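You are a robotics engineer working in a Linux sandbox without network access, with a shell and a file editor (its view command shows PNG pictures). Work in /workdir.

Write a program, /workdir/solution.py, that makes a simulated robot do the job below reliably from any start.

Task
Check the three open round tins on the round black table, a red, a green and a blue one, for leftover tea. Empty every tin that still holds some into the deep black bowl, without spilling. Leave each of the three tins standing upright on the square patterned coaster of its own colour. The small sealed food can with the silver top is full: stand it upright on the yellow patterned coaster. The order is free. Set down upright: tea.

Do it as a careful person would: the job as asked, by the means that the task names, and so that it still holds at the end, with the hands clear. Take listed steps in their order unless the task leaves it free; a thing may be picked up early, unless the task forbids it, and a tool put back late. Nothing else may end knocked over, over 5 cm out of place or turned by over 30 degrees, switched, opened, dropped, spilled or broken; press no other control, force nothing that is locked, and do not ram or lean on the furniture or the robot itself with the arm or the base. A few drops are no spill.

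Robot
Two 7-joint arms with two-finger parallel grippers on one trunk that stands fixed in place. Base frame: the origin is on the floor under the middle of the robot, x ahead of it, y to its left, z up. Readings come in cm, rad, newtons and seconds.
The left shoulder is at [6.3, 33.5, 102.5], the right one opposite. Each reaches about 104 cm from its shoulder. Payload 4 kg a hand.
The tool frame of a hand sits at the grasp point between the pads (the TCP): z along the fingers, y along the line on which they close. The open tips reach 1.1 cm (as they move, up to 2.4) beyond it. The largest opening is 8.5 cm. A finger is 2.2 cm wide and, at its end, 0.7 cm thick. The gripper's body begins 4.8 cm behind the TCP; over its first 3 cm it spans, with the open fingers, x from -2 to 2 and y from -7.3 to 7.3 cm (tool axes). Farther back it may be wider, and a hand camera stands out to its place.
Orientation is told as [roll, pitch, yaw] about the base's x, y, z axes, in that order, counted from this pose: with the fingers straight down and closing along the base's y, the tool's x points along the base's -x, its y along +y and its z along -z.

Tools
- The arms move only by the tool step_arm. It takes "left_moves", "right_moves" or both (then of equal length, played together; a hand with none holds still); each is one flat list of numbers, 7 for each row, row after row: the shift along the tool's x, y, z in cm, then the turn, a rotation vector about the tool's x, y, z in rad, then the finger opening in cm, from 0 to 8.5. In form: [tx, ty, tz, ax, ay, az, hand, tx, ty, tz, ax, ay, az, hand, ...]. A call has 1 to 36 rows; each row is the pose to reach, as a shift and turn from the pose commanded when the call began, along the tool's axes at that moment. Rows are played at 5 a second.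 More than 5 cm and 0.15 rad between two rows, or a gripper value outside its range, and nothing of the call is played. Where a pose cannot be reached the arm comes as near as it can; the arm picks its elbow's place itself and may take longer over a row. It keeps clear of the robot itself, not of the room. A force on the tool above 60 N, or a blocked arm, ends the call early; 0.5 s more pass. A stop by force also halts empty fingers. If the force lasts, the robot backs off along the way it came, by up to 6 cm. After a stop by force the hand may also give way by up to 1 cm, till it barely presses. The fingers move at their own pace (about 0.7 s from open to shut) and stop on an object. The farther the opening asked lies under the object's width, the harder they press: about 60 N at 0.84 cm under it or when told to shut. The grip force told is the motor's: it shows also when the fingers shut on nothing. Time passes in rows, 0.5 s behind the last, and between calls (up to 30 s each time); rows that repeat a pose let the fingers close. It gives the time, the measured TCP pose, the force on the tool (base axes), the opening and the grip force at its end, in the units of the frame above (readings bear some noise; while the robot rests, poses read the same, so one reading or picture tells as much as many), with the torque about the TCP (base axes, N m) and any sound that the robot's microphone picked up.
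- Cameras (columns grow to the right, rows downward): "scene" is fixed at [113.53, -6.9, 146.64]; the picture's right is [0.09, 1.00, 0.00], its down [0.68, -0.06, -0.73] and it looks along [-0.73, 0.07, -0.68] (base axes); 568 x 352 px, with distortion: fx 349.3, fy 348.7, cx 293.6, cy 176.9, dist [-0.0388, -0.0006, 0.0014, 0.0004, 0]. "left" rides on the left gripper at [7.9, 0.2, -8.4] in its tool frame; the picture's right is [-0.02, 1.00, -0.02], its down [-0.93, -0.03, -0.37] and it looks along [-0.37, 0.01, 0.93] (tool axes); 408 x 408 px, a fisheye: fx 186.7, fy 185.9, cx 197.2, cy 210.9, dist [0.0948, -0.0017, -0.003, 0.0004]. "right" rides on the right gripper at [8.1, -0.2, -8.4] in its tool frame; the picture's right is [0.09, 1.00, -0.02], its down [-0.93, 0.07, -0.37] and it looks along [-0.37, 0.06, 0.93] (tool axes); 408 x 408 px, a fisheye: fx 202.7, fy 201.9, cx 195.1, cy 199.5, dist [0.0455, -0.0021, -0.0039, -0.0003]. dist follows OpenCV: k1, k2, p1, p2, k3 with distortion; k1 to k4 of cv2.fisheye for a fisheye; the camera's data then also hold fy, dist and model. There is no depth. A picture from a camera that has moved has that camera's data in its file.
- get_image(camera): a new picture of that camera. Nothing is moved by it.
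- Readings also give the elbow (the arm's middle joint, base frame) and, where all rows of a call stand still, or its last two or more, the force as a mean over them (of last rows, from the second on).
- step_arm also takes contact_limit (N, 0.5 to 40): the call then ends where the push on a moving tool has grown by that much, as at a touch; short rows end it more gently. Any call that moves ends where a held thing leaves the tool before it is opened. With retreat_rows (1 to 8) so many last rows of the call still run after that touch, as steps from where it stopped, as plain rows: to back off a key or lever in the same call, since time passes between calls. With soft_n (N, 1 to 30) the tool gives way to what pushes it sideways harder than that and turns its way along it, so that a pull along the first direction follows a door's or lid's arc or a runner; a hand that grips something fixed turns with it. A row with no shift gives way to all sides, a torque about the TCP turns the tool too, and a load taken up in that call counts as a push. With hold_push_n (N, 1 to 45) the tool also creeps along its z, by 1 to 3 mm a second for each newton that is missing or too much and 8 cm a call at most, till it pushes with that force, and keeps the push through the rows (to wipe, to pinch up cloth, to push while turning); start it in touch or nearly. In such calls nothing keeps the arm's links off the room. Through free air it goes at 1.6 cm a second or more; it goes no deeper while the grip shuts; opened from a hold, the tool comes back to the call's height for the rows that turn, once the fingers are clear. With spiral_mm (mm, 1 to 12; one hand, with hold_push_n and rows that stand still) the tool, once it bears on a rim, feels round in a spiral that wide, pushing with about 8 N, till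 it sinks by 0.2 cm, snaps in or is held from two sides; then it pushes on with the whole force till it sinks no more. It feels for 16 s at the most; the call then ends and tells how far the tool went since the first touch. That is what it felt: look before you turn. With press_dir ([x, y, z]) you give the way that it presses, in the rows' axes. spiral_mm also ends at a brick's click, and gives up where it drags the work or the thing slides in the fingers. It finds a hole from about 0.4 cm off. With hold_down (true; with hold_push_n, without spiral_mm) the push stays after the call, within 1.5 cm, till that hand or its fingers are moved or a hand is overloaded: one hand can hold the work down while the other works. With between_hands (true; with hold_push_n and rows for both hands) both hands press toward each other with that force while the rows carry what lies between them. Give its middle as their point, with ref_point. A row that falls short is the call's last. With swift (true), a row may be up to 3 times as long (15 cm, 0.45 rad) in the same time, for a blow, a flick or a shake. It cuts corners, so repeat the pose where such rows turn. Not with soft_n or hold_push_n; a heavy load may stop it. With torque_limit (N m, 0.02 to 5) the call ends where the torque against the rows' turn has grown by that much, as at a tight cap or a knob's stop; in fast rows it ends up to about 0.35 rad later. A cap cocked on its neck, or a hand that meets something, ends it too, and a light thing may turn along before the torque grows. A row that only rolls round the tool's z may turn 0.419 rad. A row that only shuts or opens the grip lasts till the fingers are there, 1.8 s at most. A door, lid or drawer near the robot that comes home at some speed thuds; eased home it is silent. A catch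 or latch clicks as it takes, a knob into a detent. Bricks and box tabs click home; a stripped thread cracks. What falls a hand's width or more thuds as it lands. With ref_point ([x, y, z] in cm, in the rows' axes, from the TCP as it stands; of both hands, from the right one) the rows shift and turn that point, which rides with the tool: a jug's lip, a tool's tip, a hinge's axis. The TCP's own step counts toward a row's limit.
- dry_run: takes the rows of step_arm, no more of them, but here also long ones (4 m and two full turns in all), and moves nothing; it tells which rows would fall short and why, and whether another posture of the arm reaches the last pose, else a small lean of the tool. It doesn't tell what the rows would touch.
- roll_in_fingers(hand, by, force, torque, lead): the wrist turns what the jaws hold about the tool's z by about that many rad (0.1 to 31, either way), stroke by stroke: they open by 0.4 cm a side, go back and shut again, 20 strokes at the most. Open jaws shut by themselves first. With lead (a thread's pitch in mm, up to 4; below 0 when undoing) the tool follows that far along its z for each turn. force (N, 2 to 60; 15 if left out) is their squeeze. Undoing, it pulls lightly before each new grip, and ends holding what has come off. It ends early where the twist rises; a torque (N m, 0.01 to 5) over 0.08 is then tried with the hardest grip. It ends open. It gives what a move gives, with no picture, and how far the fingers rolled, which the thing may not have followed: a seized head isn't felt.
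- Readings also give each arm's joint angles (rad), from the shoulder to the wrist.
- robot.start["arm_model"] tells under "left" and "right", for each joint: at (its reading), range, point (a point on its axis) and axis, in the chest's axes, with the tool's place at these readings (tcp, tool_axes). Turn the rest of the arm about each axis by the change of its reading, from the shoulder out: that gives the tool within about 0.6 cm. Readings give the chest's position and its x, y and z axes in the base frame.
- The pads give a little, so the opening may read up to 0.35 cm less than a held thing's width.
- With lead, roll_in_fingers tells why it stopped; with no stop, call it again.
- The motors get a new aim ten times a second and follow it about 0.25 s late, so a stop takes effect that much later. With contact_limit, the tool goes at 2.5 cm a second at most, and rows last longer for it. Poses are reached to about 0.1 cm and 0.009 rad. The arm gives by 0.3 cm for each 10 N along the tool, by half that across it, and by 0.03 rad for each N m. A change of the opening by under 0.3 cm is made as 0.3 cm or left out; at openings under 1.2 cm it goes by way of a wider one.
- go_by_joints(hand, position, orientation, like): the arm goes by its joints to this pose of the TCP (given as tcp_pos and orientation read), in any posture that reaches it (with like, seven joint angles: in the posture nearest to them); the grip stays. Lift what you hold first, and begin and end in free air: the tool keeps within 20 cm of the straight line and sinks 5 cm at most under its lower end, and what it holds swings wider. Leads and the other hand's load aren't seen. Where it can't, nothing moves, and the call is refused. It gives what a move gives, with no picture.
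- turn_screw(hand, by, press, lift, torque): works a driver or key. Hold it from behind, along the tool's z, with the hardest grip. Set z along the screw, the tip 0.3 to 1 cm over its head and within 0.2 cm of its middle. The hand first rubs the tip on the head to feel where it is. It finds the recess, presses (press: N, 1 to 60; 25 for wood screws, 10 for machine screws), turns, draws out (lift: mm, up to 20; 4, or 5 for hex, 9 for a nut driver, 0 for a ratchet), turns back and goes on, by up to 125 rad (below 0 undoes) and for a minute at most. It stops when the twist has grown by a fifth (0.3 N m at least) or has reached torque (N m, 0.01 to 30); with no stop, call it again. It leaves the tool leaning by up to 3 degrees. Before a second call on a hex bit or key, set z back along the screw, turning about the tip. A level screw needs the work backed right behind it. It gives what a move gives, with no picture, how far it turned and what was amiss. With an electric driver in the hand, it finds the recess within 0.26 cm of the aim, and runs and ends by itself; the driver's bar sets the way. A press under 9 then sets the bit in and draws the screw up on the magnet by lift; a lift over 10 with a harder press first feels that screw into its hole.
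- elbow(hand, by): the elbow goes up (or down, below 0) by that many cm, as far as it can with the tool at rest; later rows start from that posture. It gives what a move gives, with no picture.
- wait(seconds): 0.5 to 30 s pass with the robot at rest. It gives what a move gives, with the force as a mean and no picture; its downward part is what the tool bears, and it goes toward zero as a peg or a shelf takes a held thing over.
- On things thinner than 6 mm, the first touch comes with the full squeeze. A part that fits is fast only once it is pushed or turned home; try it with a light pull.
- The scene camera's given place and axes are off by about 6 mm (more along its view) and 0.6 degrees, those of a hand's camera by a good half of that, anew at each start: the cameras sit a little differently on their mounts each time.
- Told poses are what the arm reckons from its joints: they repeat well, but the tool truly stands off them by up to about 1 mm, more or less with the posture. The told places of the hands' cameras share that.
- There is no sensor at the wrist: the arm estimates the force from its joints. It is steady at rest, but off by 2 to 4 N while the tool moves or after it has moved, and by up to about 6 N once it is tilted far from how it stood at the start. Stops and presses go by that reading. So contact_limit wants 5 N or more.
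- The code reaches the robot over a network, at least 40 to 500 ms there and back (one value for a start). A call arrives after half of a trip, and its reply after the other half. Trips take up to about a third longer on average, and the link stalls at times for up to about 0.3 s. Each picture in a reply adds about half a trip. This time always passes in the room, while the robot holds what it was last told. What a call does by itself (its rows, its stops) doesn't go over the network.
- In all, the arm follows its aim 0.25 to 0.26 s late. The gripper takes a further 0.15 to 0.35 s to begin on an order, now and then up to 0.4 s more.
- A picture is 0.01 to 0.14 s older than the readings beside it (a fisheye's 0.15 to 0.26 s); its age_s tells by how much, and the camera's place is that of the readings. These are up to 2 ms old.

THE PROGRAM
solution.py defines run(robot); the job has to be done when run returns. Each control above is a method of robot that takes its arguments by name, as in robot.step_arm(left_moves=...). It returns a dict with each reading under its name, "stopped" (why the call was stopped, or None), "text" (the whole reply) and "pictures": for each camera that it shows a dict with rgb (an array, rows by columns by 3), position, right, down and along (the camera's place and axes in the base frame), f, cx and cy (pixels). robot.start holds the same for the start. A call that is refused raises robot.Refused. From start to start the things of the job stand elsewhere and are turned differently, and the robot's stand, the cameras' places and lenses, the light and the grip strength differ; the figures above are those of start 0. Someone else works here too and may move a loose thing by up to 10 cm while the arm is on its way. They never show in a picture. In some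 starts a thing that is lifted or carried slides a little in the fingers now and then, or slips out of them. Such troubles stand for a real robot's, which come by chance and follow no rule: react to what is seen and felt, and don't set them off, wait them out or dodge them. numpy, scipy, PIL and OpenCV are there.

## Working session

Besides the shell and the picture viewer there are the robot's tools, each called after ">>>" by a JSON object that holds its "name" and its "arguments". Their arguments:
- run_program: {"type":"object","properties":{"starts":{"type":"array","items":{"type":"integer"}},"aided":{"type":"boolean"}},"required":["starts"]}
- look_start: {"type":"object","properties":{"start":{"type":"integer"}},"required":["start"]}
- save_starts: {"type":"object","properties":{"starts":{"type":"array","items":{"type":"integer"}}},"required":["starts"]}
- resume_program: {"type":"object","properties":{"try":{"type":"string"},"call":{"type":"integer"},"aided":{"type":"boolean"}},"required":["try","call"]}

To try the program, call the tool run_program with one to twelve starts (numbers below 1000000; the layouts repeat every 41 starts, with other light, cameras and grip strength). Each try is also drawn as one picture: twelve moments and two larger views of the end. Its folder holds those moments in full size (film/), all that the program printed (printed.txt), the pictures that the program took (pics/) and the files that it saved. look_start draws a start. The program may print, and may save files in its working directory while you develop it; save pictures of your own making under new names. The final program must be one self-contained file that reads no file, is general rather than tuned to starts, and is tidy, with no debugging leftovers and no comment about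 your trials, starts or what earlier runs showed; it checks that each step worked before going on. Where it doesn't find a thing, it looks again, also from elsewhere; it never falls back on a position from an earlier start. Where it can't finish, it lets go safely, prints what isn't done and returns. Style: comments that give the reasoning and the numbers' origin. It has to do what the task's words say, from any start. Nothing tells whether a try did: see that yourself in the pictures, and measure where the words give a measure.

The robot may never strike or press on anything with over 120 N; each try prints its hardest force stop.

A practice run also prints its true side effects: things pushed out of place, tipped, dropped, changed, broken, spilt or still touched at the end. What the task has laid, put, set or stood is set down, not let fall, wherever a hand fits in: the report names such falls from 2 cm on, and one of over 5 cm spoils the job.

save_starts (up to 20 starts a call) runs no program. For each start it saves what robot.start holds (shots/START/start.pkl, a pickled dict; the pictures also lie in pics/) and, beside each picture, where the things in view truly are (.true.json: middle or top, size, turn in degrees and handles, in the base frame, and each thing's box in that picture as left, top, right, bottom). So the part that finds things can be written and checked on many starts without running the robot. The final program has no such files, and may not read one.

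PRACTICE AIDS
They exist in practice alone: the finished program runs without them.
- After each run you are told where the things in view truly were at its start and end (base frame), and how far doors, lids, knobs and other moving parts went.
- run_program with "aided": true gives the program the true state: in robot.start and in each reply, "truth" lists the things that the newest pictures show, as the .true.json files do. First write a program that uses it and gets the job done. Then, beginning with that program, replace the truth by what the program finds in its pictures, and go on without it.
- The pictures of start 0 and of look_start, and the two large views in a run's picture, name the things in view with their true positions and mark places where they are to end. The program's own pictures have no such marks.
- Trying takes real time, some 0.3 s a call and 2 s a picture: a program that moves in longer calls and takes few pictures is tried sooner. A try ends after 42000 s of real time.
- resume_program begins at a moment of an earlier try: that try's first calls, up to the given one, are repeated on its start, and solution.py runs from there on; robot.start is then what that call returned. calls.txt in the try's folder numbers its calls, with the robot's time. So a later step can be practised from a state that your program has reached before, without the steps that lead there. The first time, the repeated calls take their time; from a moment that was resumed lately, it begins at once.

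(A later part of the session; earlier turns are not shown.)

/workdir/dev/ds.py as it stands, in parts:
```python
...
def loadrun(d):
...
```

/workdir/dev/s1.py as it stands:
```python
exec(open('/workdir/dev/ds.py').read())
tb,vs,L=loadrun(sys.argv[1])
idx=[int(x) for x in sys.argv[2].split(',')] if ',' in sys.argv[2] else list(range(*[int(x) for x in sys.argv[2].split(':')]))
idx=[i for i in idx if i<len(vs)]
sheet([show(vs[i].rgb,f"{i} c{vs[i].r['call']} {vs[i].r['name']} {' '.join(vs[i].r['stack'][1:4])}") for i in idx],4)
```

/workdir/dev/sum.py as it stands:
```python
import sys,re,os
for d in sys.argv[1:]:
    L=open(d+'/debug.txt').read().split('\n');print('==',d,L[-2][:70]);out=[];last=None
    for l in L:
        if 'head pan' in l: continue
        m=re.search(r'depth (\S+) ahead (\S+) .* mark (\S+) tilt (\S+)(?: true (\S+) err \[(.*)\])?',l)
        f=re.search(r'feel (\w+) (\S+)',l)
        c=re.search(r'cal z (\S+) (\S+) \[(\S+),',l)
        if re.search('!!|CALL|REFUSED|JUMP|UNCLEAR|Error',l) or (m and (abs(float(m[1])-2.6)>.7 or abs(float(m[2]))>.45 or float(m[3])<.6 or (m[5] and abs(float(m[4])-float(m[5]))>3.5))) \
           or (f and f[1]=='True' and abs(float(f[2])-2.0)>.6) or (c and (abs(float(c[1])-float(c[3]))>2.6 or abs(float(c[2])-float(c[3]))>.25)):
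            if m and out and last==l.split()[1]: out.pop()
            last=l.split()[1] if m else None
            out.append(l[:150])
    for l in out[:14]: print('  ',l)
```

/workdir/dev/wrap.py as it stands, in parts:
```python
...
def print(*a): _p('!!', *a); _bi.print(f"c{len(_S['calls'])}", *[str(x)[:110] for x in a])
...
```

View /workdir/view/m.png

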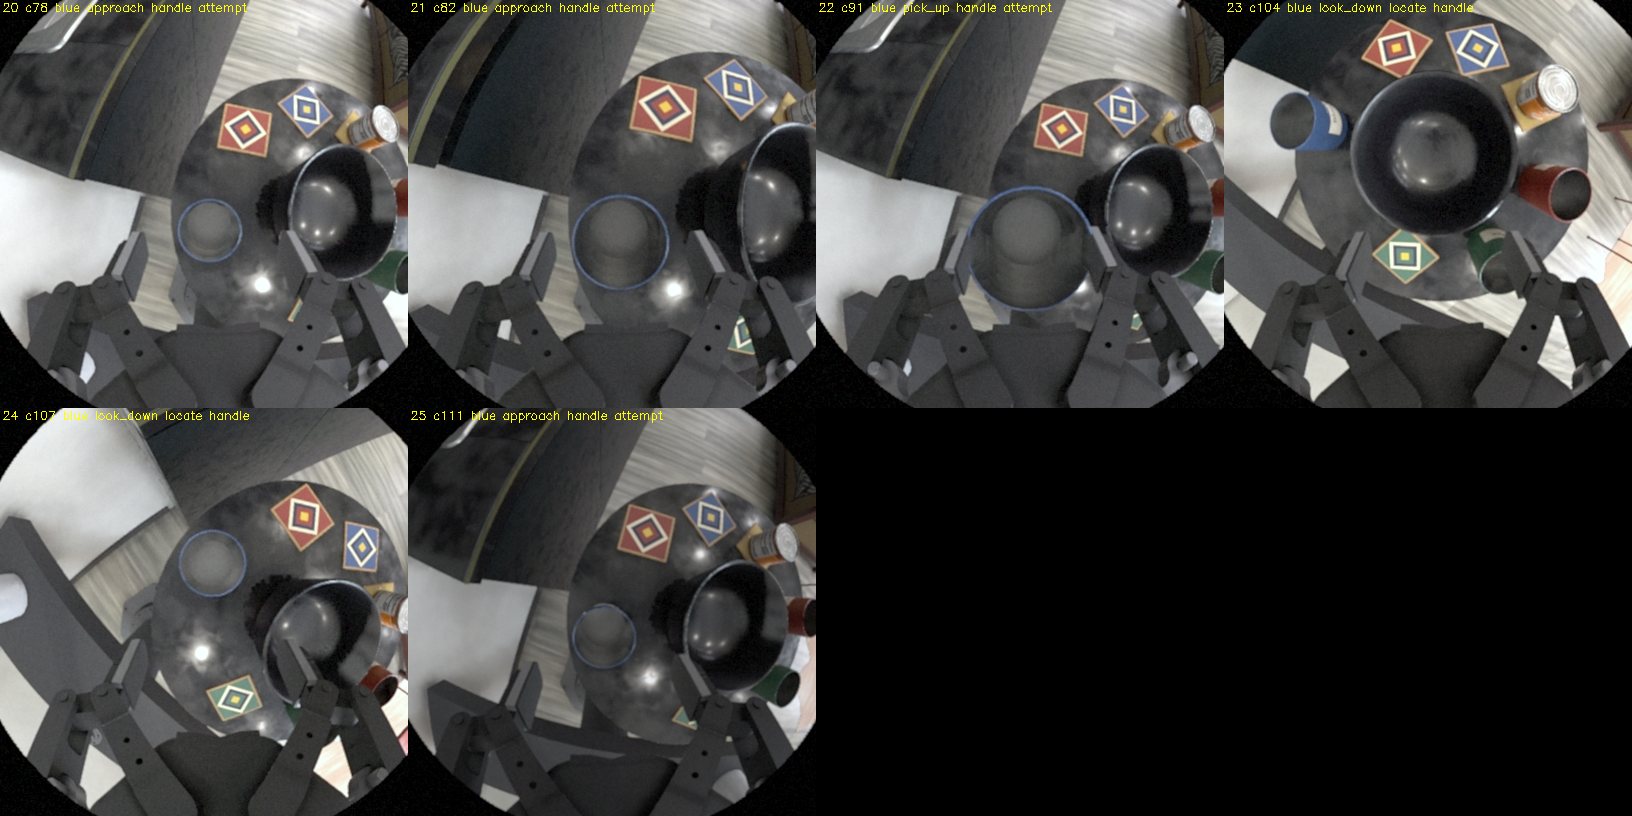

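>>> {"name": "run_program", "arguments": {"starts": [56,57,58,59,60,82,83,84,85,86,87,88], "aided": true}}

```text
start 56: the program ran to its end; ended at 397 s after 214 calls; force stops 0; side effects: none; picture: runs/013_start56/film.png
truly, at the start (base frame, cm): thyme tea caddy middle [46.8, -14.8, 76.8], turned 51.0 degrees; deep bowl middle [52.0, 2.4, 77.3], turned 82.0 degrees; carpet-pattern coaster middle [34.1, 8.8, 72.0], turned -118.0 degrees; green tea caddy middle [35.9, -6.0, 76.8], turned 51.0 degrees; carpet-pattern coaster middle [69.6, -3.6, 72.0], turned -107.0 degrees; black tea caddy middle [56.9, 22.0, 76.8], turned 51.0 degrees; carpet-pattern coaster middle [61.4, -13.5, 72.0], turned -115.0 degrees; can of vegetables middle [42.6, 19.3, 75.9], turned 85.0 degrees; carpet-pattern coaster middle [70.5, 9.5, 72.0], turned 42.0 degrees
truly, at the end (base frame, cm): thyme tea caddy middle [34.0, 8.7, 77.2], turned 103.0 degrees; deep bowl middle [52.0, 2.4, 77.3], turned 82.0 degrees; carpet-pattern coaster middle [34.1, 8.8, 72.0], turned -118.0 degrees; green tea caddy middle [69.5, -3.5, 77.2], turned 49.0 degrees; carpet-pattern coaster middle [69.6, -3.6, 72.0], turned -107.0 degrees; black tea caddy middle [61.9, -12.6, 77.2], turned 61.0 degrees; carpet-pattern coaster middle [61.6, -13.2, 72.0], turned -114.0 degrees; can of vegetables middle [70.5, 9.6, 76.3], turned 113.0 degrees; carpet-pattern coaster middle [70.5, 9.5, 72.0], turned 42.0 degrees
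truly, parts that move: sink cupboard left door turns from 0 (shut) to 100 (open) degrees: 0 at the start, 0 to 0 on the way, 0 at the end

start 57: the program ran to its end; ended at 433 s after 248 calls; force stops 0; side effects: none; picture: runs/013_start57/film.png
truly, at the start (base frame, cm): thyme tea caddy middle [54.7, -3.7, 77.8], turned 96.0 degrees; deep bowl middle [46.7, 14.1, 78.3], turned 48.0 degrees; carpet-pattern coaster middle [64.3, 7.7, 73.0], turned 96.0 degrees; green tea caddy middle [40.8, -5.1, 77.8], turned 96.0 degrees; carpet-pattern coaster middle [63.6, 20.7, 73.0], turned -85.0 degrees; black tea caddy middle [36.3, 29.7, 77.8], turned 96.0 degrees; carpet-pattern coaster middle [28.6, 4.2, 73.0], turned -85.0 degrees; can of vegetables middle [27.7, 16.5, 76.9], turned -65.0 degrees; carpet-pattern coaster middle [53.9, 30.3, 73.0], turned -65.0 degrees
truly, at the end (base frame, cm): thyme tea caddy middle [64.3, 7.8, 78.3], turned 99.0 degrees; deep bowl middle [46.7, 14.1, 78.3], turned 48.0 degrees; carpet-pattern coaster middle [64.3, 7.7, 73.0], turned 96.0 degrees; green tea caddy middle [63.7, 20.5, 78.3], turned 116.0 degrees; carpet-pattern coaster middle [63.6, 20.7, 73.0], turned -85.0 degrees; black tea caddy middle [28.5, 4.5, 78.3], turned 110.0 degrees; carpet-pattern coaster middle [28.6, 4.2, 73.0], turned -85.0 degrees; can of vegetables middle [54.0, 30.4, 77.4], turned -21.0 degrees; carpet-pattern coaster middle [53.9, 30.3, 73.0], turned -65.0 degrees
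truly, parts that move: sink cupboard left door turns from 0 (shut) to 100 (open) degrees: 0 at the start, 0 to 0 on the way, 0 at the end
c91 Trouble with the blue tin: it sits too far out in the fingers

start 58: the program ran to its end; ended at 342 s after 216 calls; force stops 0; side effects: none; picture: runs/013_start58/film.png
truly, at the start (base frame, cm): thyme tea caddy middle [68.8, -10.4, 76.8], turned 90.0 degrees; deep bowl middle [63.2, 8.3, 77.4], turned 156.0 degrees; carpet-pattern coaster middle [43.4, -0.1, 72.1], turned -73.0 degrees; green tea caddy middle [54.8, -10.5, 76.8], turned 90.0 degrees; carpet-pattern coaster middle [80.3, -0.5, 72.1], turned -108.0 degrees; black tea caddy middle [53.7, 24.5, 76.8], turned 90.0 degrees; carpet-pattern coaster middle [71.9, 23.6, 72.1], turned 97.0 degrees; can of vegetables middle [43.0, 13.0, 75.9], turned 49.0 degrees; carpet-pattern coaster middle [79.4, 12.5, 72.1], turned -81.0 degrees
truly, at the end (base frame, cm): thyme tea caddy middle [43.5, -0.7, 77.3], turned -10.0 degrees; deep bowl middle [63.2, 8.3, 77.4], turned 156.0 degrees; carpet-pattern coaster middle [43.4, -0.1, 72.1], turned -73.0 degrees; green tea caddy middle [80.4, -0.6, 77.3], turned 178.0 degrees; carpet-pattern coaster middle [80.4, -0.5, 72.1], turned -108.0 degrees; black tea caddy middle [72.3, 23.8, 77.3], turned 109.0 degrees; carpet-pattern coaster middle [72.0, 23.6, 72.1], turned 97.0 degrees; can of vegetables middle [79.5, 12.3, 76.4], turned 2.0 degrees; carpet-pattern coaster middle [79.4, 12.5, 72.1], turned -81.0 degrees
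truly, parts that move: sink cupboard left door turns from 0 (shut) to 100 (open) degrees: 0 at the start, 0 to 0 on the way, 0 at the end

start 59: the program ran to its end; ended at 417 s after 211 calls; force stops 0; side effects: none; picture: runs/013_start59/film.png
truly, at the start (base frame, cm): thyme tea caddy middle [71.3, -18.8, 76.3], turned 92.0 degrees; deep bowl middle [63.8, -1.1, 76.8], turned -177.0 degrees; carpet-pattern coaster middle [72.6, 15.3, 71.5], turned 91.0 degrees; green tea caddy middle [57.3, -19.4, 76.3], turned 92.0 degrees; carpet-pattern coaster middle [81.1, 4.5, 71.5], turned -95.0 degrees; black tea caddy middle [54.8, 15.5, 76.3], turned 92.0 degrees; carpet-pattern coaster middle [82.3, -8.1, 71.5], turned 115.0 degrees; can of vegetables middle [44.7, 3.9, 75.4], turned 2.0 degrees; carpet-pattern coaster middle [46.3, -9.9, 71.5], turned -91.0 degrees
truly, at the end (base frame, cm): thyme tea caddy middle [72.7, 15.5, 76.8], turned 65.0 degrees; deep bowl middle [63.8, -1.1, 76.8], turned -177.0 degrees; carpet-pattern coaster middle [72.6, 15.3, 71.5], turned 90.0 degrees; green tea caddy middle [81.1, 4.5, 76.8], turned 147.0 degrees; carpet-pattern coaster middle [81.0, 4.5, 71.5], turned -95.0 degrees; black tea caddy middle [82.3, -8.0, 76.8], turned 95.0 degrees; carpet-pattern coaster middle [82.3, -8.1, 71.5], turned 115.0 degrees; can of vegetables middle [46.2, -10.0, 75.9], turned 3.0 degrees; carpet-pattern coaster middle [46.3, -9.9, 71.5], turned -91.0 degrees
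truly, parts that move: sink cupboard left door turns from 0 (shut) to 100 (open) degrees: 0 at the start, 0 to 0 on the way, 0 at the end

start 60: the program ran to its end; ended at 427 s after 262 calls; force stops 0; side effects: none; picture: runs/013_start60/film.png
truly, at the start (base frame, cm): thyme tea caddy middle [70.3, -13.9, 77.1], turned 96.0 degrees; deep bowl middle [60.9, 2.2, 77.6], turned 117.0 degrees; carpet-pattern coaster middle [79.6, -2.9, 72.3], turned -68.0 degrees; green tea caddy middle [56.4, -15.5, 77.1], turned 96.0 degrees; carpet-pattern coaster middle [44.3, -6.5, 72.3], turned -95.0 degrees; black tea caddy middle [51.4, 19.2, 77.1], turned 96.0 degrees; carpet-pattern coaster middle [78.4, 10.1, 72.3], turned -104.0 degrees; can of vegetables middle [43.3, 6.1, 76.2], turned -51.0 degrees; carpet-pattern coaster middle [69.3, 20.0, 72.3], turned -82.0 degrees
truly, at the end (base frame, cm): thyme tea caddy middle [79.7, -2.7, 77.6], turned 93.0 degrees; deep bowl middle [60.9, 2.2, 77.6], turned 117.0 degrees; carpet-pattern coaster middle [79.6, -2.9, 72.3], turned -68.0 degrees; green tea caddy middle [44.2, -6.4, 77.6], turned 122.0 degrees; carpet-pattern coaster middle [44.3, -6.5, 72.3], turned -95.0 degrees; black tea caddy middle [78.5, 9.9, 77.6], turned 66.0 degrees; carpet-pattern coaster middle [78.4, 10.1, 72.3], turned -104.0 degrees; can of vegetables middle [69.2, 19.8, 76.7], turned -47.0 degrees; carpet-pattern coaster middle [69.3, 20.0, 72.3], turned -82.0 degrees
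truly, parts that move: sink cupboard left door turns from 0 (shut) to 100 (open) degrees: 0 at the start, 0 to 0 on the way, 0 at the end
c137 Trouble with the green tin: the left arm can't reach [56. -1. 95.]

start 82: the program ran to its end; ended at 416 s after 210 calls; force stops 0; side effects: none; picture: runs/013_start82/film.png
truly, at the start (base frame, cm): thyme tea caddy middle [61.8, -17.9, 77.6], turned 89.0 degrees; deep bowl middle [53.1, 1.4, 78.1], turned -137.0 degrees; carpet-pattern coaster middle [65.9, 16.0, 72.8], turned 111.0 degrees; green tea caddy middle [47.8, -17.6, 77.6], turned 89.0 degrees; carpet-pattern coaster middle [72.7, -7.8, 72.8], turned 107.0 degrees; black tea caddy middle [47.4, 17.4, 77.6], turned 89.0 degrees; carpet-pattern coaster middle [73.4, 5.4, 72.8], turned 92.0 degrees; can of vegetables middle [38.1, 5.6, 76.7], turned 42.0 degrees; carpet-pattern coaster middle [37.1, -7.6, 72.8], turned 92.0 degrees
truly, at the end (base frame, cm): thyme tea caddy middle [66.0, 16.0, 78.1], turned -166.0 degrees; deep bowl middle [53.1, 1.4, 78.1], turned -137.0 degrees; carpet-pattern coaster middle [65.9, 16.0, 72.8], turned 111.0 degrees; green tea caddy middle [72.8, -7.8, 78.1], turned 91.0 degrees; carpet-pattern coaster middle [72.7, -7.8, 72.8], turned 107.0 degrees; black tea caddy middle [73.4, 5.5, 78.1], turned 153.0 degrees; carpet-pattern coaster middle [73.4, 5.4, 72.8], turned 92.0 degrees; can of vegetables middle [37.1, -7.6, 77.2], turned 39.0 degrees; carpet-pattern coaster middle [37.1, -7.6, 72.8], turned 92.0 degrees
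truly, parts that move: sink cupboard left door turns from 0 (shut) to 100 (open) degrees: 0 at the start, 0 to 0 on the way, 0 at the end

start 83: the program ran to its end; ended at 374 s after 213 calls; force stops 0; side effects: none; picture: runs/013_start83/film.png
truly, at the start (base frame, cm): thyme tea caddy middle [66.3, -19.7, 77.6], turned 91.0 degrees; deep bowl middle [59.6, -2.9, 78.1], turned -5.0 degrees; carpet-pattern coaster middle [40.9, -9.8, 72.9], turned -86.0 degrees; green tea caddy middle [52.3, -19.8, 77.6], turned 91.0 degrees; carpet-pattern coaster middle [77.0, -9.9, 72.9], turned -95.0 degrees; black tea caddy middle [50.9, 15.2, 77.6], turned 91.0 degrees; carpet-pattern coaster middle [76.9, 3.6, 72.9], turned -84.0 degrees; can of vegetables middle [39.6, 4.3, 76.7], turned -11.0 degrees; carpet-pattern coaster middle [68.9, 13.9, 72.9], turned 64.0 degrees
truly, at the end (base frame, cm): thyme tea caddy middle [40.9, -9.6, 78.1], turned 72.0 degrees; deep bowl middle [59.6, -2.9, 78.1], turned -5.0 degrees; carpet-pattern coaster middle [40.9, -9.8, 72.9], turned -86.0 degrees; green tea caddy middle [77.0, -9.8, 78.1], turned 82.0 degrees; carpet-pattern coaster middle [77.1, -9.8, 72.9], turned -95.0 degrees; black tea caddy middle [77.1, 3.6, 78.1], turned 60.0 degrees; carpet-pattern coaster middle [76.9, 3.6, 72.9], turned -84.0 degrees; can of vegetables middle [68.6, 13.7, 77.2], turned -7.0 degrees; carpet-pattern coaster middle [68.9, 13.9, 72.9], turned 64.0 degrees
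truly, parts that move: sink cupboard left door turns from 0 (shut) to 100 (open) degrees: 0 at the start, 0 to 0 on the way, 0 at the end

start 84: the program ran to its end; ended at 354 s after 216 calls; force stops 0; side effects: none; picture: runs/013_start84/film.png
truly, at the start (base frame, cm): thyme tea caddy middle [66.7, -13.7, 77.8], turned 85.0 degrees; deep bowl middle [62.6, 5.0, 78.3], turned -36.0 degrees; carpet-pattern coaster middle [79.3, 7.9, 73.1], turned -76.0 degrees; green tea caddy middle [52.8, -12.5, 77.8], turned 85.0 degrees; carpet-pattern coaster middle [78.7, -4.2, 73.1], turned -94.0 degrees; black tea caddy middle [54.6, 22.4, 77.8], turned 85.0 degrees; carpet-pattern coaster middle [42.2, -1.8, 73.1], turned 78.0 degrees; can of vegetables middle [43.0, 11.1, 76.9], turned -170.0 degrees; carpet-pattern coaster middle [72.5, 19.5, 73.1], turned 101.0 degrees
truly, at the end (base frame, cm): thyme tea caddy middle [79.4, 7.9, 78.3], turned 119.0 degrees; deep bowl middle [62.6, 5.0, 78.3], turned -36.0 degrees; carpet-pattern coaster middle [79.3, 7.9, 73.1], turned -76.0 degrees; green tea caddy middle [78.7, -4.3, 78.3], turned 173.0 degrees; carpet-pattern coaster middle [78.7, -4.2, 73.1], turned -94.0 degrees; black tea caddy middle [42.3, -1.6, 78.3], turned 68.0 degrees; carpet-pattern coaster middle [42.2, -1.8, 73.1], turned 78.0 degrees; can of vegetables middle [72.5, 19.7, 77.4], turned -159.0 degrees; carpet-pattern coaster middle [72.5, 19.5, 73.1], turned 101.0 degrees
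truly, parts that move: sink cupboard left door turns from 0 (shut) to 100 (open) degrees: 0 at the start, 0 to 0 on the way, 0 at the end

start 85: the program ran to its end; ended at 517 s after 252 calls; force stops 0; side effects: none; picture: runs/013_start85/film.png
truly, at the start (base frame, cm): thyme tea caddy middle [58.2, -11.4, 78.0], turned 93.0 degrees; deep bowl middle [50.8, 8.1, 78.5], turned 157.0 degrees; carpet-pattern coaster middle [68.4, 11.9, 73.2], turned -84.0 degrees; green tea caddy middle [44.2, -12.3, 78.0], turned 93.0 degrees; carpet-pattern coaster middle [59.1, 22.2, 73.2], turned -92.0 degrees; black tea caddy middle [41.2, 22.6, 78.0], turned 93.0 degrees; carpet-pattern coaster middle [68.4, -1.2, 73.2], turned 109.0 degrees; can of vegetables middle [32.9, 10.7, 77.1], turned -28.0 degrees; carpet-pattern coaster middle [32.7, -3.2, 73.2], turned -83.0 degrees
truly, at the end (base frame, cm): thyme tea caddy middle [68.4, 11.9, 78.4], turned 109.0 degrees; deep bowl middle [50.8, 8.1, 78.5], turned 157.0 degrees; carpet-pattern coaster middle [68.4, 11.9, 73.2], turned -84.0 degrees; green tea caddy middle [60.4, 23.8, 78.4], turned 51.0 degrees; carpet-pattern coaster middle [60.5, 23.7, 73.2], turned -92.0 degrees; black tea caddy middle [68.6, -1.2, 78.4], turned 103.0 degrees; carpet-pattern coaster middle [68.4, -1.2, 73.2], turned 109.0 degrees; can of vegetables middle [32.7, -3.2, 77.5], turned -28.0 degrees; carpet-pattern coaster middle [32.7, -3.2, 73.2], turned -83.0 degrees
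truly, parts that move: sink cupboard left door turns from 0 (shut) to 100 (open) degrees: 0 at the start, 0 to 0 on the way, 0 at the end
c159 Trouble with the green tin: it is not seen standing on its coaster

start 86: the program ran to its end; ended at 353 s after 220 calls; force stops 0; side effects: none; picture: runs/013_start86/film.png
truly, at the start (base frame, cm): thyme tea caddy middle [64.0, -11.2, 76.6], turned 88.0 degrees; deep bowl middle [55.0, 6.9, 77.1], turned 92.0 degrees; carpet-pattern coaster middle [75.5, -1.3, 71.8], turned -72.0 degrees; green tea caddy middle [50.0, -10.8, 76.6], turned 88.0 degrees; carpet-pattern coaster middle [67.8, 23.0, 71.8], turned 81.0 degrees; black tea caddy middle [50.0, 24.2, 76.6], turned 88.0 degrees; carpet-pattern coaster middle [39.2, -0.3, 71.8], turned 109.0 degrees; can of vegetables middle [38.5, 13.4, 75.7], turned -96.0 degrees; carpet-pattern coaster middle [76.0, 11.3, 71.8], turned 102.0 degrees
truly, at the end (base frame, cm): thyme tea caddy middle [75.6, -1.1, 77.1], turned 75.0 degrees; deep bowl middle [55.0, 6.9, 77.1], turned 92.0 degrees; carpet-pattern coaster middle [75.5, -1.3, 71.8], turned -72.0 degrees; green tea caddy middle [67.9, 23.0, 77.0], turned 92.0 degrees; carpet-pattern coaster middle [67.8, 23.0, 71.8], turned 81.0 degrees; black tea caddy middle [39.3, -0.2, 77.0], turned 53.0 degrees; carpet-pattern coaster middle [39.2, -0.3, 71.8], turned 109.0 degrees; can of vegetables middle [76.0, 11.4, 76.1], turned -58.0 degrees; carpet-pattern coaster middle [76.0, 11.3, 71.8], turned 102.0 degrees
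truly, parts that move: sink cupboard left door turns from 0 (shut) to 100 (open) degrees: 0 at the start, 0 to 0 on the way, 0 at the end

start 87: the program ran to its end; ended at 379 s after 211 calls; force stops 0; side effects: none; picture: runs/013_start87/film.png
truly, at the start (base frame, cm): thyme tea caddy middle [67.7, -8.2, 77.5], turned 95.0 degrees; deep bowl middle [56.9, 11.2, 78.1], turned 126.0 degrees; carpet-pattern coaster middle [76.4, 16.1, 72.8], turned 108.0 degrees; green tea caddy middle [53.8, -9.5, 77.5], turned 95.0 degrees; carpet-pattern coaster middle [77.4, 2.3, 72.8], turned -95.0 degrees; black tea caddy middle [49.5, 25.3, 77.5], turned 95.0 degrees; carpet-pattern coaster middle [42.0, -1.0, 72.8], turned -112.0 degrees; can of vegetables middle [40.2, 12.1, 76.6], turned 21.0 degrees; carpet-pattern coaster middle [67.7, 25.8, 72.8], turned -106.0 degrees
truly, at the end (base frame, cm): thyme tea caddy middle [76.5, 16.2, 78.0], turned 85.0 degrees; deep bowl middle [56.9, 11.2, 78.1], turned 126.0 degrees; carpet-pattern coaster middle [76.4, 16.1, 72.8], turned 108.0 degrees; green tea caddy middle [77.5, 2.1, 78.0], turned 163.0 degrees; carpet-pattern coaster middle [77.4, 2.3, 72.8], turned -95.0 degrees; black tea caddy middle [41.9, -1.2, 78.0], turned 42.0 degrees; carpet-pattern coaster middle [42.0, -1.0, 72.8], turned -112.0 degrees; can of vegetables middle [67.8, 25.8, 77.1], turned -83.0 degrees; carpet-pattern coaster middle [67.8, 25.8, 72.8], turned -106.0 degrees
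truly, parts that move: sink cupboard left door turns from 0 (shut) to 100 (open) degrees: 0 at the start, 0 to 0 on the way, 0 at the end

start 88: the program ran to its end; ended at 445 s after 234 calls; force stops 0; side effects: none; picture: runs/013_start88/film.png
truly, at the start (base frame, cm): thyme tea caddy middle [63.5, -15.5, 76.7], turned 91.0 degrees; deep bowl middle [53.4, 4.3, 77.2], turned 1.0 degrees; carpet-pattern coaster middle [74.2, -4.9, 72.0], turned -87.0 degrees; green tea caddy middle [49.5, -15.8, 76.7], turned 91.0 degrees; carpet-pattern coaster middle [74.3, 7.2, 72.0], turned -89.0 degrees; black tea caddy middle [47.9, 19.2, 76.7], turned 91.0 degrees; carpet-pattern coaster middle [65.5, 18.5, 72.0], turned -94.0 degrees; can of vegetables middle [37.5, 8.3, 75.8], turned -83.0 degrees; carpet-pattern coaster middle [38.1, -6.1, 72.0], turned -86.0 degrees
truly, at the end (base frame, cm): thyme tea caddy middle [74.5, -4.9, 77.2], turned -160.0 degrees; deep bowl middle [53.4, 4.3, 77.2], turned 1.0 degrees; carpet-pattern coaster middle [74.2, -4.9, 72.0], turned -87.0 degrees; green tea caddy middle [74.3, 6.9, 77.2], turned 139.0 degrees; carpet-pattern coaster middle [74.3, 7.2, 72.0], turned -89.0 degrees; black tea caddy middle [65.5, 18.4, 77.2], turned 75.0 degrees; carpet-pattern coaster middle [65.5, 18.5, 72.0], turned -94.0 degrees; can of vegetables middle [37.9, -6.1, 76.3], turned -86.0 degrees; carpet-pattern coaster middle [38.1, -6.1, 72.0], turned -86.0 degrees
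truly, parts that move: sink cupboard left door turns from 0 (shut) to 100 (open) degrees: 0 at the start, 0 to 0 on the way, 0 at the end
c170 Trouble with the red tin: stopped in row 8 (right hand): the held thing left the tool; the commanded pose is n
```

```bash
cd /workdir; ls runs | tail -14; python3 dev/sum.py runs/013_*
```

```text
012_start54
012_start55
013_start56
013_start57
013_start58
013_start59
013_start60
013_start82
013_start83
013_start84
013_start85
013_start86
013_start87
013_start88
== runs/013_start56 c214 v40 t397 left elbow max rel 31.9 views 41
   c95 v23 t183 hold blue  depth 2.21 ahead -0.03 y 0.03 lean 25.0 mark 0.97 tilt 20.0 true 16 err [-0.23 -0.34 -0.17]
   c101 v23 t194 feel True 2.69 [-1.5 -0.8  2.7]
   c103 v23 t196 feel True 2.7 [-0.5 -0.8  2.6]
   c109 v24 t206 see blue [ 0.04  0.17 -0.3 ] jump 1.2 JUMP False
== runs/013_start57 c248 v45 t433 left elbow max rel 39.8 views 46
   c91 v22 t175 hold blue  depth 0.62 ahead -0.22 y 0.07 lean 25.0 mark 0.94 tilt 0.2 true 1 err [-0.03 -0.06 -0.22]
   c91 v22 t175 !! Trouble with the blue tin: it sits too far out in the fingers
   c123 v27 t220 hold blue UNCLEAR depth 2.60 ahead -0.00 y 0.00 lean 20.0 mark 0.35 tilt 0.1 true 3 err [ 0.1  -0.25  3.65]
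   c127 v28 t226 hold blue UNCLEAR depth 2.60 ahead -0.00 y 0.00 lean 20.0 mark 0.37 tilt 15.0 true 12 err [-0.21  0.66  3.56]
   c133 v28 t233 feel True 5.76 [2.7 0.1 0.3]
   c135 v28 t234 feel True 5.75 [ 2.2 -0.1  0.4]
== runs/013_start58 c216 v41 t342 left elbow max rel 37.7 views 42
   c198 v37 t318 feel True 3.21 [-0.8  0.8  0.1]
   c200 v37 t320 feel True 3.21 [0.6 1.1 0.5]
== runs/013_start59 c211 v39 t417 left elbow max rel 37.7 views 40
== runs/013_start60 c262 v45 t427 left elbow max rel 36.2 views 46
   c135 v28 t218 CALL dry_run ['left hand would fall short: row 36 (row 36: joint 7 at its end (1 is at the shoulder); short by 0.2 cm and 0.925 rad; ano
   c137 v28 t219 CALL dry_run ['left hand would fall short: row 36 (row 36: joint 7 at its end (1 is at the shoulder); short by 0.2 cm and 0.925 rad; ano
   c137 v28 t219 !! Trouble with the green tin: the left arm can't reach [56. -1. 95.]
== runs/013_start82 c210 v39 t416 left elbow max rel 36.2 views 40
   c141 v29 t286 hold green  depth 2.41 ahead 0.01 y -0.01 lean 35.0 mark 0.82 tilt 0.1 true 5 err [-0.44 -0.05 -0.27]
== runs/013_start83 c213 v40 t374 left elbow max rel 38.7 views 41
== runs/013_start84 c216 v41 t354 left elbow max rel 31.7 views 42
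== runs/013_start85 c252 v47 t517 left elbow max rel 34.5 views 48
   c144 v30 t306 hold green  depth 1.58 ahead -0.17 y 0.03 lean 18.5 mark 0.67 tilt 13.3 true 8 err [-0.41 -0.51 -0.26]
   c156 v31 t329 see green [-0.03  0.24 -0.09] jump 3.2 JUMP False
   c159 v32 t333 !! Trouble with the green tin: it is not seen standing on its coaster
== runs/013_start86 c220 v41 t353 left elbow max rel 29.8 views 42
   c48 v16 t97 see can [-0.   -0.21  0.34] jump 5.6 JUMP False
   c99 v24 t164 hold blue UNCLEAR depth 2.60 ahead -0.00 y 0.00 lean 15.0 mark 0.42 tilt 0.1 true 0 err [-0.07 -0.2   2.91]
   c103 v25 t169 hold blue UNCLEAR depth 2.60 ahead -0.00 y 0.00 lean 15.0 mark 0.38 tilt 10.2 true 10 err [0.25 0.23 2.91]
   c109 v25 t176 feel True 4.99 [-1.4 -0.4  1.5]
   c111 v25 t178 feel True 4.98 [-1.3 -0.5  1.9]
   c150 v31 t243 hold green  depth 2.39 ahead -0.37 y 0.12 lean 30.0 mark 0.85 tilt 0.1 true 8 err [-0.64 -0.16 -0.29]
   c204 v39 t327 hold red  depth 1.65 ahead -0.22 y -0.06 lean 33.0 mark 0.88 tilt 27.8 true 26 err [-0.14 -0.36 -0.17]
== runs/013_start87 c211 v40 t379 left elbow max rel 35.3 views 41
== runs/013_start88 c234 v43 t445 left elbow max rel 33.2 views 44
   c170 v33 t326 CALL step_arm ['stopped in row 8 (right hand): the held thing left the tool; the commanded pose is now the measured one']
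   c170 v33 t326 !! Trouble with the red tin: stopped in row 8 (right hand): the held thing left the tool; the commanded pose is now the measured one
```

```bash
cd /workdir && grep -n "green" runs/013_start85/debug.txt | sed -n 1,40p | cut -c1-150;  grep -n "feel" runs/013_start85/debug.txt; python3 dev/s1.py runs/013_start85 27:35; cat dev/ds.py | head -40
```

```text
3:c38 v13 t100 see green [-0.11  0.17  0.15] jump 0.2 True
21:c110 v25 t238 see green [0.16 0.2  0.07] jump 0.3 True
23:c114 v26 t243 see green [ 0.06 -0.04 -0.19] jump 0.3 True
24:c114 v26 t243 PLAN green True right [20. 70.  0.]
26:c123 v27 t258 hold green  depth 2.63 ahead -0.10 y -0.02 lean 20.0 mark 0.82 tilt 0.1 true 0 err [ 0.06 -0.15  0.01]
27:c129 v28 t268 hold green  depth 2.47 ahead -0.05 y -0.03 lean 20.0 mark 0.87 tilt 20.0 true 20 err [ 0.03 -0.18 -0.01]
28:c140 v29 t301 hold green  depth 2.40 ahead 0.13 y 0.04 lean 20.0 mark 0.86 tilt 0.1 true 1 err [-0.08 -0.04 -0.16]
29:c140 v29 t301 hold green  depth 2.44 ahead 0.14 y 0.03 lean 19.5 mark 0.86 tilt 0.5 true 1 err [-0.07 -0.01 -0.12]
30:c140 v29 t301 hold green  depth 2.44 ahead 0.14 y 0.04 lean 18.5 mark 0.86 tilt 1.5 true 1 err [-0.02  0.01 -0.11]
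31:c144 v30 t306 hold green  depth 1.58 ahead -0.17 y 0.03 lean 18.5 mark 0.67 tilt 13.3 true 8 err [-0.41 -0.51 -0.26]
34:c156 v31 t329 see green [-0.03  0.24 -0.09] jump 3.2 JUMP False
35:c156 v31 t329 on_coaster green False
36:c159 v32 t333 see green [ 0.06 -0.01 -0.27] jump 0.3 False
37:c159 v32 t333 on_coaster green False
38:c159 v32 t333 !! Trouble with the green tin: it is not seen standing on its coaster
39:c166 v34 t345 see green [-0.2   0.03 -0.06] jump 0.3 False
40:c170 v35 t355 see green [-0.17  0.   -0.05] jump 0.0 False
41:c174 v36 t360 see green [-0.15 -0.21 -0.31] jump 0.2 False
42:c174 v36 t360 PLAN green False left [15. 50. 60.]
44:c183 v37 t375 hold green  depth 2.90 ahead 0.13 y 0.07 lean 15.0 mark 0.76 tilt 0.2 true 0 err [-0.02 -0.06 -0.13]
45:c187 v38 t380 hold green  depth 2.97 ahead 0.17 y 0.11 lean 15.0 mark 0.76 tilt 9.8 true 10 err [ 0.01 -0.06 -0.05]
48:c199 v39 t405 see green [-0.08  0.14 -0.14] jump 0.3 False
49:c199 v39 t405 on_coaster green True
65:c251 v47 t512 on_coaster green True
8:c52 v16 t126 feel False 0.0 [-3.  -0.1 -0.8]
9:c67 v18 t152 feel True 2.02 [-3.8 -1.  -2.4]
15:c86 v21 t193 feel False 0.0 [-3.5  0.6  0.3]
18:c101 v23 t220 feel True 2.02 [-4.   1.4  1.2]
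25:c118 v26 t250 feel False 0.0 [-0.9 -0.2 -2.3]
33:c150 v30 t320 feel True 1.88 [-1.1 -0.6  0.5]
43:c178 v36 t368 feel False 0.0 [-0.6  0.4 -0.2]
47:c193 v38 t394 feel True 1.97 [-0.7 -0.7 -1.2]
53:c210 v41 t426 feel False 0.0 [-0.5 -1.2  1.5]
60:c242 v45 t496 feel True 1.94 [-0.9 -1.6  2.6]
import sys,time,types,glob; sys.path.insert(0,'/workdir/dev')
from geo import *
exec(''.join(open(f).read() for f in sorted(glob.glob('/workdir/src/[a-z]_*.py'))))
np.set_printoptions(precision=2,suppress=True,linewidth=200)
NM = {'red': 'thyme tea caddy', 'green': 'green tea caddy', 'blue': 'black tea caddy', 'can': 'can of vegetables', 'bowl': 'deep bowl'}
def loadrun(d):
    L=pickle.load(open(d+'/log.pkl','rb'));c=L['cal']
    tb=Table.__new__(Table);tb.z,tb.middle,tb.radius=c['z'],c['middle'],c['radius'];tb.coasters={};tb.tops={}
    vs=[]
    for r in L['views']:
        p=dict(r['pic'],rgb=cv2.imdecode(r['png'],1))
        v=tb.balanced(View(p,c['err'][r['hand']],r['tcp'],r['axes'],r['opening']));v.r=r
        v.T={n:t for n in NM for t in (r['truth'] or []) if t['name']==NM[n]}
        v.top={n:np.r_[t['centre'][:2],t['foot_top_z'][1]] for n,t in v.T.items()}
        vs.append(v)
    return tb,vs,L
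def sheet(ims,n,f='/workdir/view/m.png'):
    ims=list(ims)
    while len(ims)%n: ims.append(ims[0]*0)
    cv2.imwrite(f,np.vstack([np.hstack(ims[i:i+n]) for i in range(0,len(ims),n)])[:,:,::-1])
def show(rgb,txt='',g=.7):
    im=np.ascontiguousarray(gam(rgb.clip(0,255),g));cv2.putText(im,txt,(2,11),0,.4,(255,255,0),1);return im
```

View /workdir/view/m.png

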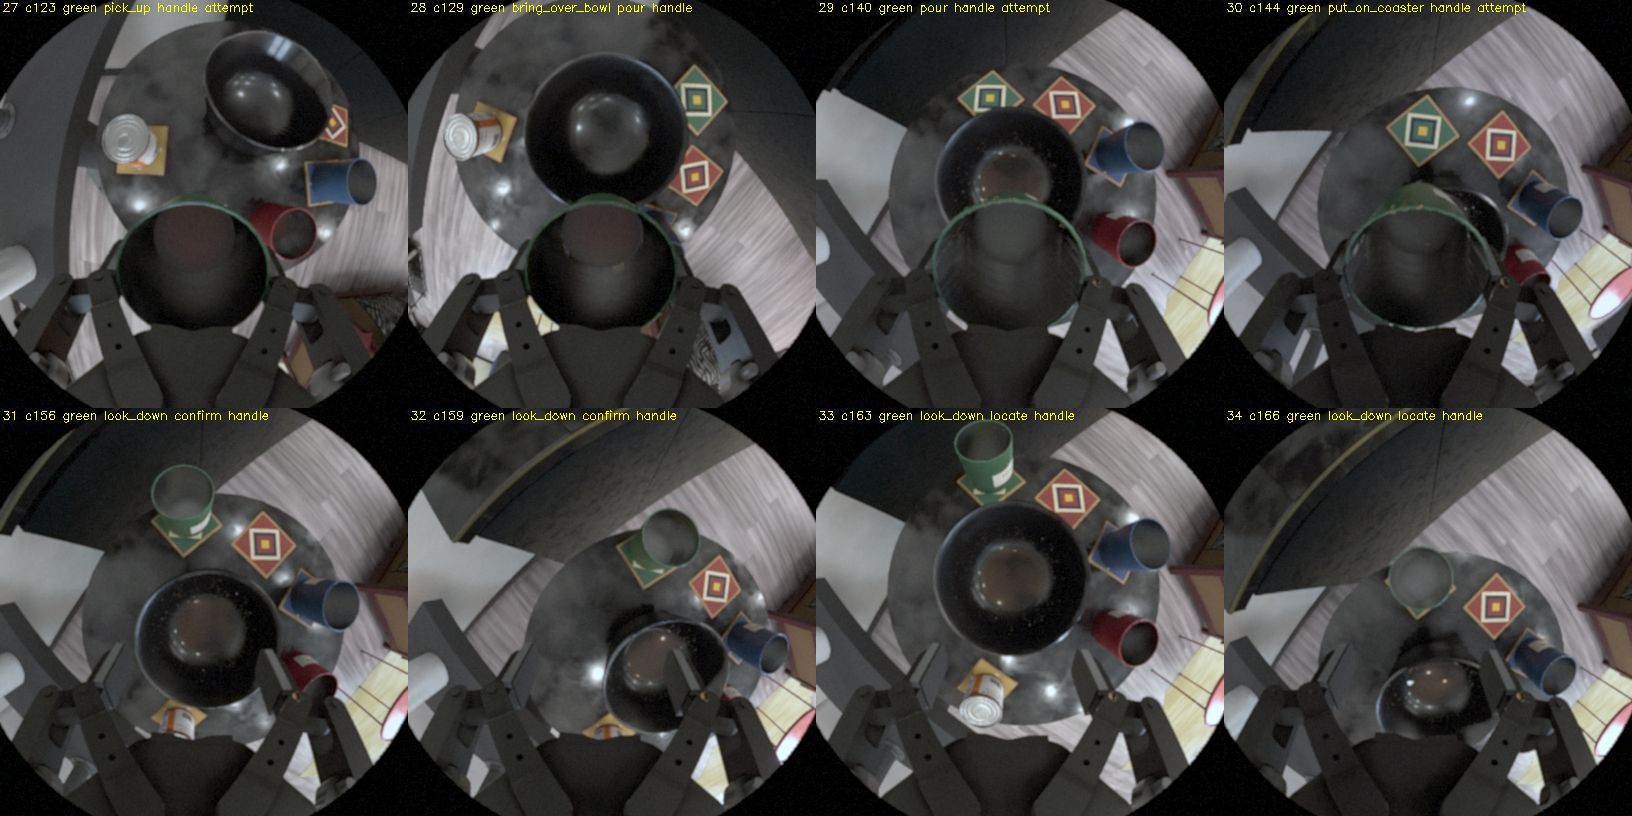

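```bash
cd /workdir && cat > dev/t13.py <<'EOF'
from ds import *
tb,vs,L=loadrun(sys.argv[1]);a,b=map(int,sys.argv[2:4]);h=sys.argv[4]
for i in range(a,b):
    n,k,o=L['calls'][i]
    if n in('dry_run',): continue
    if n=='get_image':
        print(i+1,'img',[(t['name'][:6],t['centre'],t.get('tilt')) for t in o['truth'] if sys.argv[5] in t['name'] or 'coaster' in t['name']]);continue
    print(i+1,n,o['time_s'],o[h+'_tcp_pos'],o[h+'_orientation'],o[h+'_force'],o[h+'_torque'],o[h+'_opening'],o[h+'_grasp_force'],(o['stopped'] or '')[:20])
EOF
cd dev && python3 t13.py ../runs/013_start85 138 157 right green; sed -n 146,154p ../runs/013_start85/calls.txt | cut -c1-160
```

```text
139 wait 300.7 [47.2, 4.5, 95.74] [-0.001, 0.349, -2.394] [-3.2, -0.5, -1.6] [0.24, -0.53, 0.21] 7.24 35.0 
140 img [('carpet', [68.4, 11.9, 73.2], 0), ('green ', [47.4, 4.6, 93.3], 1), ('carpet', [59.1, 22.2, 73.2], 0), ('carpet', [68.4, -1.2, 73.2], 0), ('carpet', [32.7, -3.2, 73.2], 0)]
142 step_arm 305.0 [53.41, 16.2, 96.58] [0.002, 0.091, -2.329] [-1.6, 0.0, -1.2] [-0.12, -0.39, -0.03] 7.24 34.7 
143 wait 306.4 [53.42, 16.2, 96.53] [0.002, 0.091, -2.329] [-1.2, 0.3, -1.4] [-0.16, -0.35, 0.0] 7.24 34.4 
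144 img [('carpet', [68.4, 11.9, 73.2], 0), ('green ', [53.2, 16.0, 93.5], 8), ('carpet', [59.1, 22.2, 73.2], 0), ('carpet', [68.4, -1.2, 73.2], 0), ('carpet', [32.7, -3.2, 73.2], 0)]
146 step_arm 310.3 [59.21, 22.3, 95.44] [0.0, 0.323, -2.334] [-2.8, 0.0, -1.5] [0.13, -0.3, 0.12] 7.24 35.0 
148 step_arm 313.4 [59.22, 22.35, 85.82] [0.0, 0.323, -2.334] [-4.9, -0.7, -1.7] [0.27, -0.68, 0.36] 7.24 34.9 
150 step_arm 320.1 [59.21, 22.34, 81.79] [0.0, 0.321, -2.334] [-1.1, -0.6, 0.5] [0.24, -0.02, 0.31] 7.24 34.8 stopped in row 27 (r
151 step_arm 321.9 [59.21, 22.34, 81.79] [0.0, 0.321, -2.334] [-0.9, -0.3, 0.0] [0.27, -0.06, 0.33] 8.52 0.1 
153 step_arm 325.0 [59.21, 22.29, 95.51] [0.0, 0.321, -2.335] [-3.1, -1.1, -1.7] [0.28, -0.51, 0.01] 8.52 0.1 
154 go_by_joints 327.9 [51.36, 11.39, 95.5] [-0.002, 0.267, -2.365] [-2.5, 0.1, 0.7] [0.23, -0.24, 0.15] 8.52 0.1 
155 wait 329.4 [51.37, 11.41, 95.48] [-0.002, 0.265, -2.365] [-2.5, 0.1, 0.4] [0.24, -0.25, 0.15] 8.52 0.0 
156 img [('carpet', [68.4, 11.9, 73.2], 0), ('green ', [61.3, 24.5, 78.4], 0), ('carpet', [60.5, 23.7, 73.2], 0), ('carpet', [68.4, -1.2, 73.2], 0), ('carpet', [32.7, -3.2, 73.2], 0)]
157 go_by_joints 331.9 [48.23, 20.67, 95.46] [0.004, 0.26, -2.237] [-2.1, -1.0, 0.0] [0.29, -0.43, 0.27] 8.52 0.0 
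146 310.3 s step_arm
147 310.8 s dry_run
148 313.4 s step_arm
149 313.8 s dry_run
150 320.1 s step_arm
151 321.9 s step_arm
152 322.4 s dry_run
153 325.0 s step_arm
154 327.9 s go_by_joints
```

```bash
cd /workdir && cat > solution.py <<'EOF'
import numpy as np
def run(robot):
    def tr(tag):
        o=robot.get_image(camera='right')
        print(tag,[(t['centre'],t['tilt']) for t in o['truth'] if 'green' in t['name'] or ('coaster' in t['name'] and t['centre'][1]>18)])
    tr('start')
    d=np.array([-np.sin(.323),0,np.cos(.323)])
    for k in range(8):
        o=robot.step_arm(right_moves=sum([[*(d*.18*j),0,0,0,6.4] for j in (1,2,3)],[]))
        tr(f"{o['right_tcp_pos'][2]} {o['right_force']}")
    robot.step_arm(right_moves=[0,0,0,0,0,0,8.5]*2)
    tr('open');robot.wait(seconds=1);tr('later')
EOF
```

```text
(no output)
```

>>> {"name": "resume_program", "arguments": {"try": "013_start85", "call": 148, "aided": true}}

```text
start 85: the program ran to its end; ended at 338 s after 21 calls; force stops 0; side effects: the hand isn't clear of caddy5; picture: runs/014_start85/film.png
truly, at the start (base frame, cm): thyme tea caddy middle [58.2, -11.4, 78.0], turned 93.0 degrees; deep bowl middle [50.8, 8.1, 78.5], turned 157.0 degrees; carpet-pattern coaster middle [68.4, 11.9, 73.2], turned -84.0 degrees; green tea caddy middle [44.2, -12.3, 78.0], turned 93.0 degrees; carpet-pattern coaster middle [59.1, 22.2, 73.2], turned -92.0 degrees; black tea caddy middle [41.2, 22.6, 78.0], turned 93.0 degrees; carpet-pattern coaster middle [68.4, -1.2, 73.2], turned 109.0 degrees; can of vegetables middle [32.9, 10.7, 77.1], turned -28.0 degrees; carpet-pattern coaster middle [32.7, -3.2, 73.2], turned -83.0 degrees
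truly, at the end (base frame, cm): thyme tea caddy middle [58.2, -11.4, 78.0], turned 93.0 degrees; deep bowl middle [50.8, 8.1, 78.5], turned 157.0 degrees; carpet-pattern coaster middle [68.4, 11.9, 73.2], turned -84.0 degrees; green tea caddy middle [60.8, 24.3, 78.4], turned 47.0 degrees; carpet-pattern coaster middle [60.0, 23.3, 73.2], turned -91.0 degrees; black tea caddy middle [68.6, -1.2, 78.4], turned 103.0 degrees; carpet-pattern coaster middle [68.4, -1.2, 73.2], turned 109.0 degrees; can of vegetables middle [32.7, -3.2, 77.5], turned -28.0 degrees; carpet-pattern coaster middle [32.7, -3.2, 73.2], turned -83.0 degrees; black side table middle [50.4, 3.1, 36.6], turned 93.0 degrees; sink cupboard left door middle [61.1, 41.7, 47.2], turned to 0.0 degrees (shut 0.0, open 100.0)
truly, parts that move: sink cupboard left door turns from 0 (shut) to 100 (open) degrees: 0 at the start, 0 to 0 on the way, 0 at the end
start [([59.5, 22.6, 82.8], 5), ([59.1, 22.2, 73.2], 0)]
85.35 [-3.6, -0.6, -1.3] [([59.5, 22.6, 82.4], 5), ([59.1, 22.2, 73.2], 0)]
84.8 [-1.4, 0.2, -1.6] [([59.5, 22.6, 81.8], 5), ([59.1, 22.2, 73.2], 0)]
84.27 [-2.5, -0.2, -1.1] [([59.5, 22.6, 81.3], 5), ([59.1, 22.2, 73.2], 0)]
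83.81 [-2.1, 1.4, -1.6] [([59.5, 22.6, 80.7], 5), ([59.1, 22.2, 73.2], 0)]
83.22 [-3.1, -0.3, -2.3] [([59.5, 22.6, 80.2], 5), ([59.1, 22.2, 73.2], 0)]
82.69 [-3.3, -0.2, -2.7] [([59.5, 22.6, 79.7], 5), ([59.1, 22.2, 73.2], 0)]
82.08 [-1.5, 0.5, -2.1] [([59.5, 22.6, 79.2], 5), ([59.1, 22.2, 73.2], 0)]
81.8 [-2.0, -0.3, -1.0] [([59.5, 22.6, 78.8], 5), ([59.1, 22.2, 73.2], 0)]
open [([60.8, 24.3, 78.4], 0), ([60.0, 23.3, 73.2], 0)]
later [([60.8, 24.3, 78.4], 0), ([60.0, 23.3, 73.2], 0)]
```

```bash
cd /workdir && cat > solution.py <<'EOF'
import numpy as np
def run(robot):
    def tr(tag):
        o=robot.get_image(camera='right')
        print(tag,[(t['centre'],t['tilt']) for t in o['truth'] if 'green' in t['name'] or ('coaster' in t['name'] and t['centre'][1]>18)])
    d=np.array([-np.sin(.323),0,np.cos(.323)])
    o=robot.step_arm(right_moves=sum([[*(d*.2*j),0,0,0,6.4] for j in range(1,31)],[]),contact_limit=6)
    tr(f"{o['right_tcp_pos']} {o['right_force']}")
    for op in (7.0,7.3,7.6,7.9,8.2,8.5):
        o=robot.step_arm(right_moves=[0,0,0,0,0,0,op]*2)
        tr(f"{op} {o['right_opening']} {o['right_grasp_force']}")
EOF
```

```text
(no output)
```

>>> {"name": "resume_program", "arguments": {"try": "013_start85", "call": 148, "aided": true}}

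```text
start 85: the program ran to its end; ended at 335 s after 14 calls; force stops 0; side effects: the hand isn't clear of caddy5; picture: runs/015_start85/film.png
truly, at the start (base frame, cm): thyme tea caddy middle [58.2, -11.4, 78.0], turned 93.0 degrees; deep bowl middle [50.8, 8.1, 78.5], turned 157.0 degrees; carpet-pattern coaster middle [68.4, 11.9, 73.2], turned -84.0 degrees; green tea caddy middle [44.2, -12.3, 78.0], turned 93.0 degrees; carpet-pattern coaster middle [59.1, 22.2, 73.2], turned -92.0 degrees; black tea caddy middle [41.2, 22.6, 78.0], turned 93.0 degrees; carpet-pattern coaster middle [68.4, -1.2, 73.2], turned 109.0 degrees; can of vegetables middle [32.9, 10.7, 77.1], turned -28.0 degrees; carpet-pattern coaster middle [32.7, -3.2, 73.2], turned -83.0 degrees
truly, at the end (base frame, cm): thyme tea caddy middle [58.2, -11.4, 78.0], turned 93.0 degrees; deep bowl middle [50.8, 8.1, 78.5], turned 157.0 degrees; carpet-pattern coaster middle [68.4, 11.9, 73.2], turned -84.0 degrees; green tea caddy middle [61.3, 24.5, 78.4], turned 46.0 degrees; carpet-pattern coaster middle [60.5, 23.6, 73.2], turned -92.0 degrees; black tea caddy middle [68.6, -1.2, 78.4], turned 103.0 degrees; carpet-pattern coaster middle [68.4, -1.2, 73.2], turned 109.0 degrees; can of vegetables middle [32.7, -3.2, 77.5], turned -28.0 degrees; carpet-pattern coaster middle [32.7, -3.2, 73.2], turned -83.0 degrees; black side table middle [50.4, 3.1, 36.6], turned 93.0 degrees; sink cupboard left door middle [61.1, 41.7, 47.2], turned to 0.0 degrees (shut 0.0, open 100.0)
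truly, parts that move: sink cupboard left door turns from 0 (shut) to 100 (open) degrees: 0 at the start, 0 to 0 on the way, 0 at the end
[59.25, 22.36, 81.8] [-1.0, 0.3, -0.4] [([59.5, 22.6, 78.8], 5), ([59.1, 22.2, 73.2], 0)]
7.0 7.24 22.1 [([59.5, 22.6, 78.8], 5), ([59.1, 22.2, 73.2], 0)]
7.3 7.32 0.1 [([61.3, 24.5, 78.4], 0), ([60.5, 23.6, 73.2], 0)]
7.6 7.64 0.1 [([61.3, 24.5, 78.4], 0), ([60.5, 23.6, 73.2], 0)]
7.9 7.92 0.1 [([61.3, 24.5, 78.4], 0), ([60.5, 23.6, 73.2], 0)]
8.2 8.24 0.0 [([61.3, 24.5, 78.4], 0), ([60.5, 23.6, 73.2], 0)]
8.5 8.52 0.1 [([61.3, 24.5, 78.4], 0), ([60.5, 23.6, 73.2], 0)]
```

```bash
cd /workdir && cat > solution.py <<'EOF'
import numpy as np
def run(robot):
    def tr(tag):
        o=robot.get_image(camera='right')
        print(tag,[(t['centre'],t['tilt']) for t in o['truth'] if 'green' in t['name'] or ('coaster' in t['name'] and t['centre'][1]>18)])
    o=robot.step_arm(right_moves=[0,0,0,0,-.04,0,6.4,0,0,0,0,-.087,0,6.4]);tr(o['right_orientation'])
    a=.323-.087
    d=np.array([-np.sin(a),0,np.cos(a)])
    o=robot.step_arm(right_moves=sum([[*(d*.2*j),0,0,0,6.4] for j in range(1,31)],[]),contact_limit=6)
    tr(f"{o['right_tcp_pos']} {o['right_force']}")
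    for op in (8.5,):
        o=robot.step_arm(right_moves=[0,0,0,0,0,0,op]*2)
        tr(f"{op} {o['right_opening']} {o['right_grasp_force']}")
EOF
```

```text
(no output)
```

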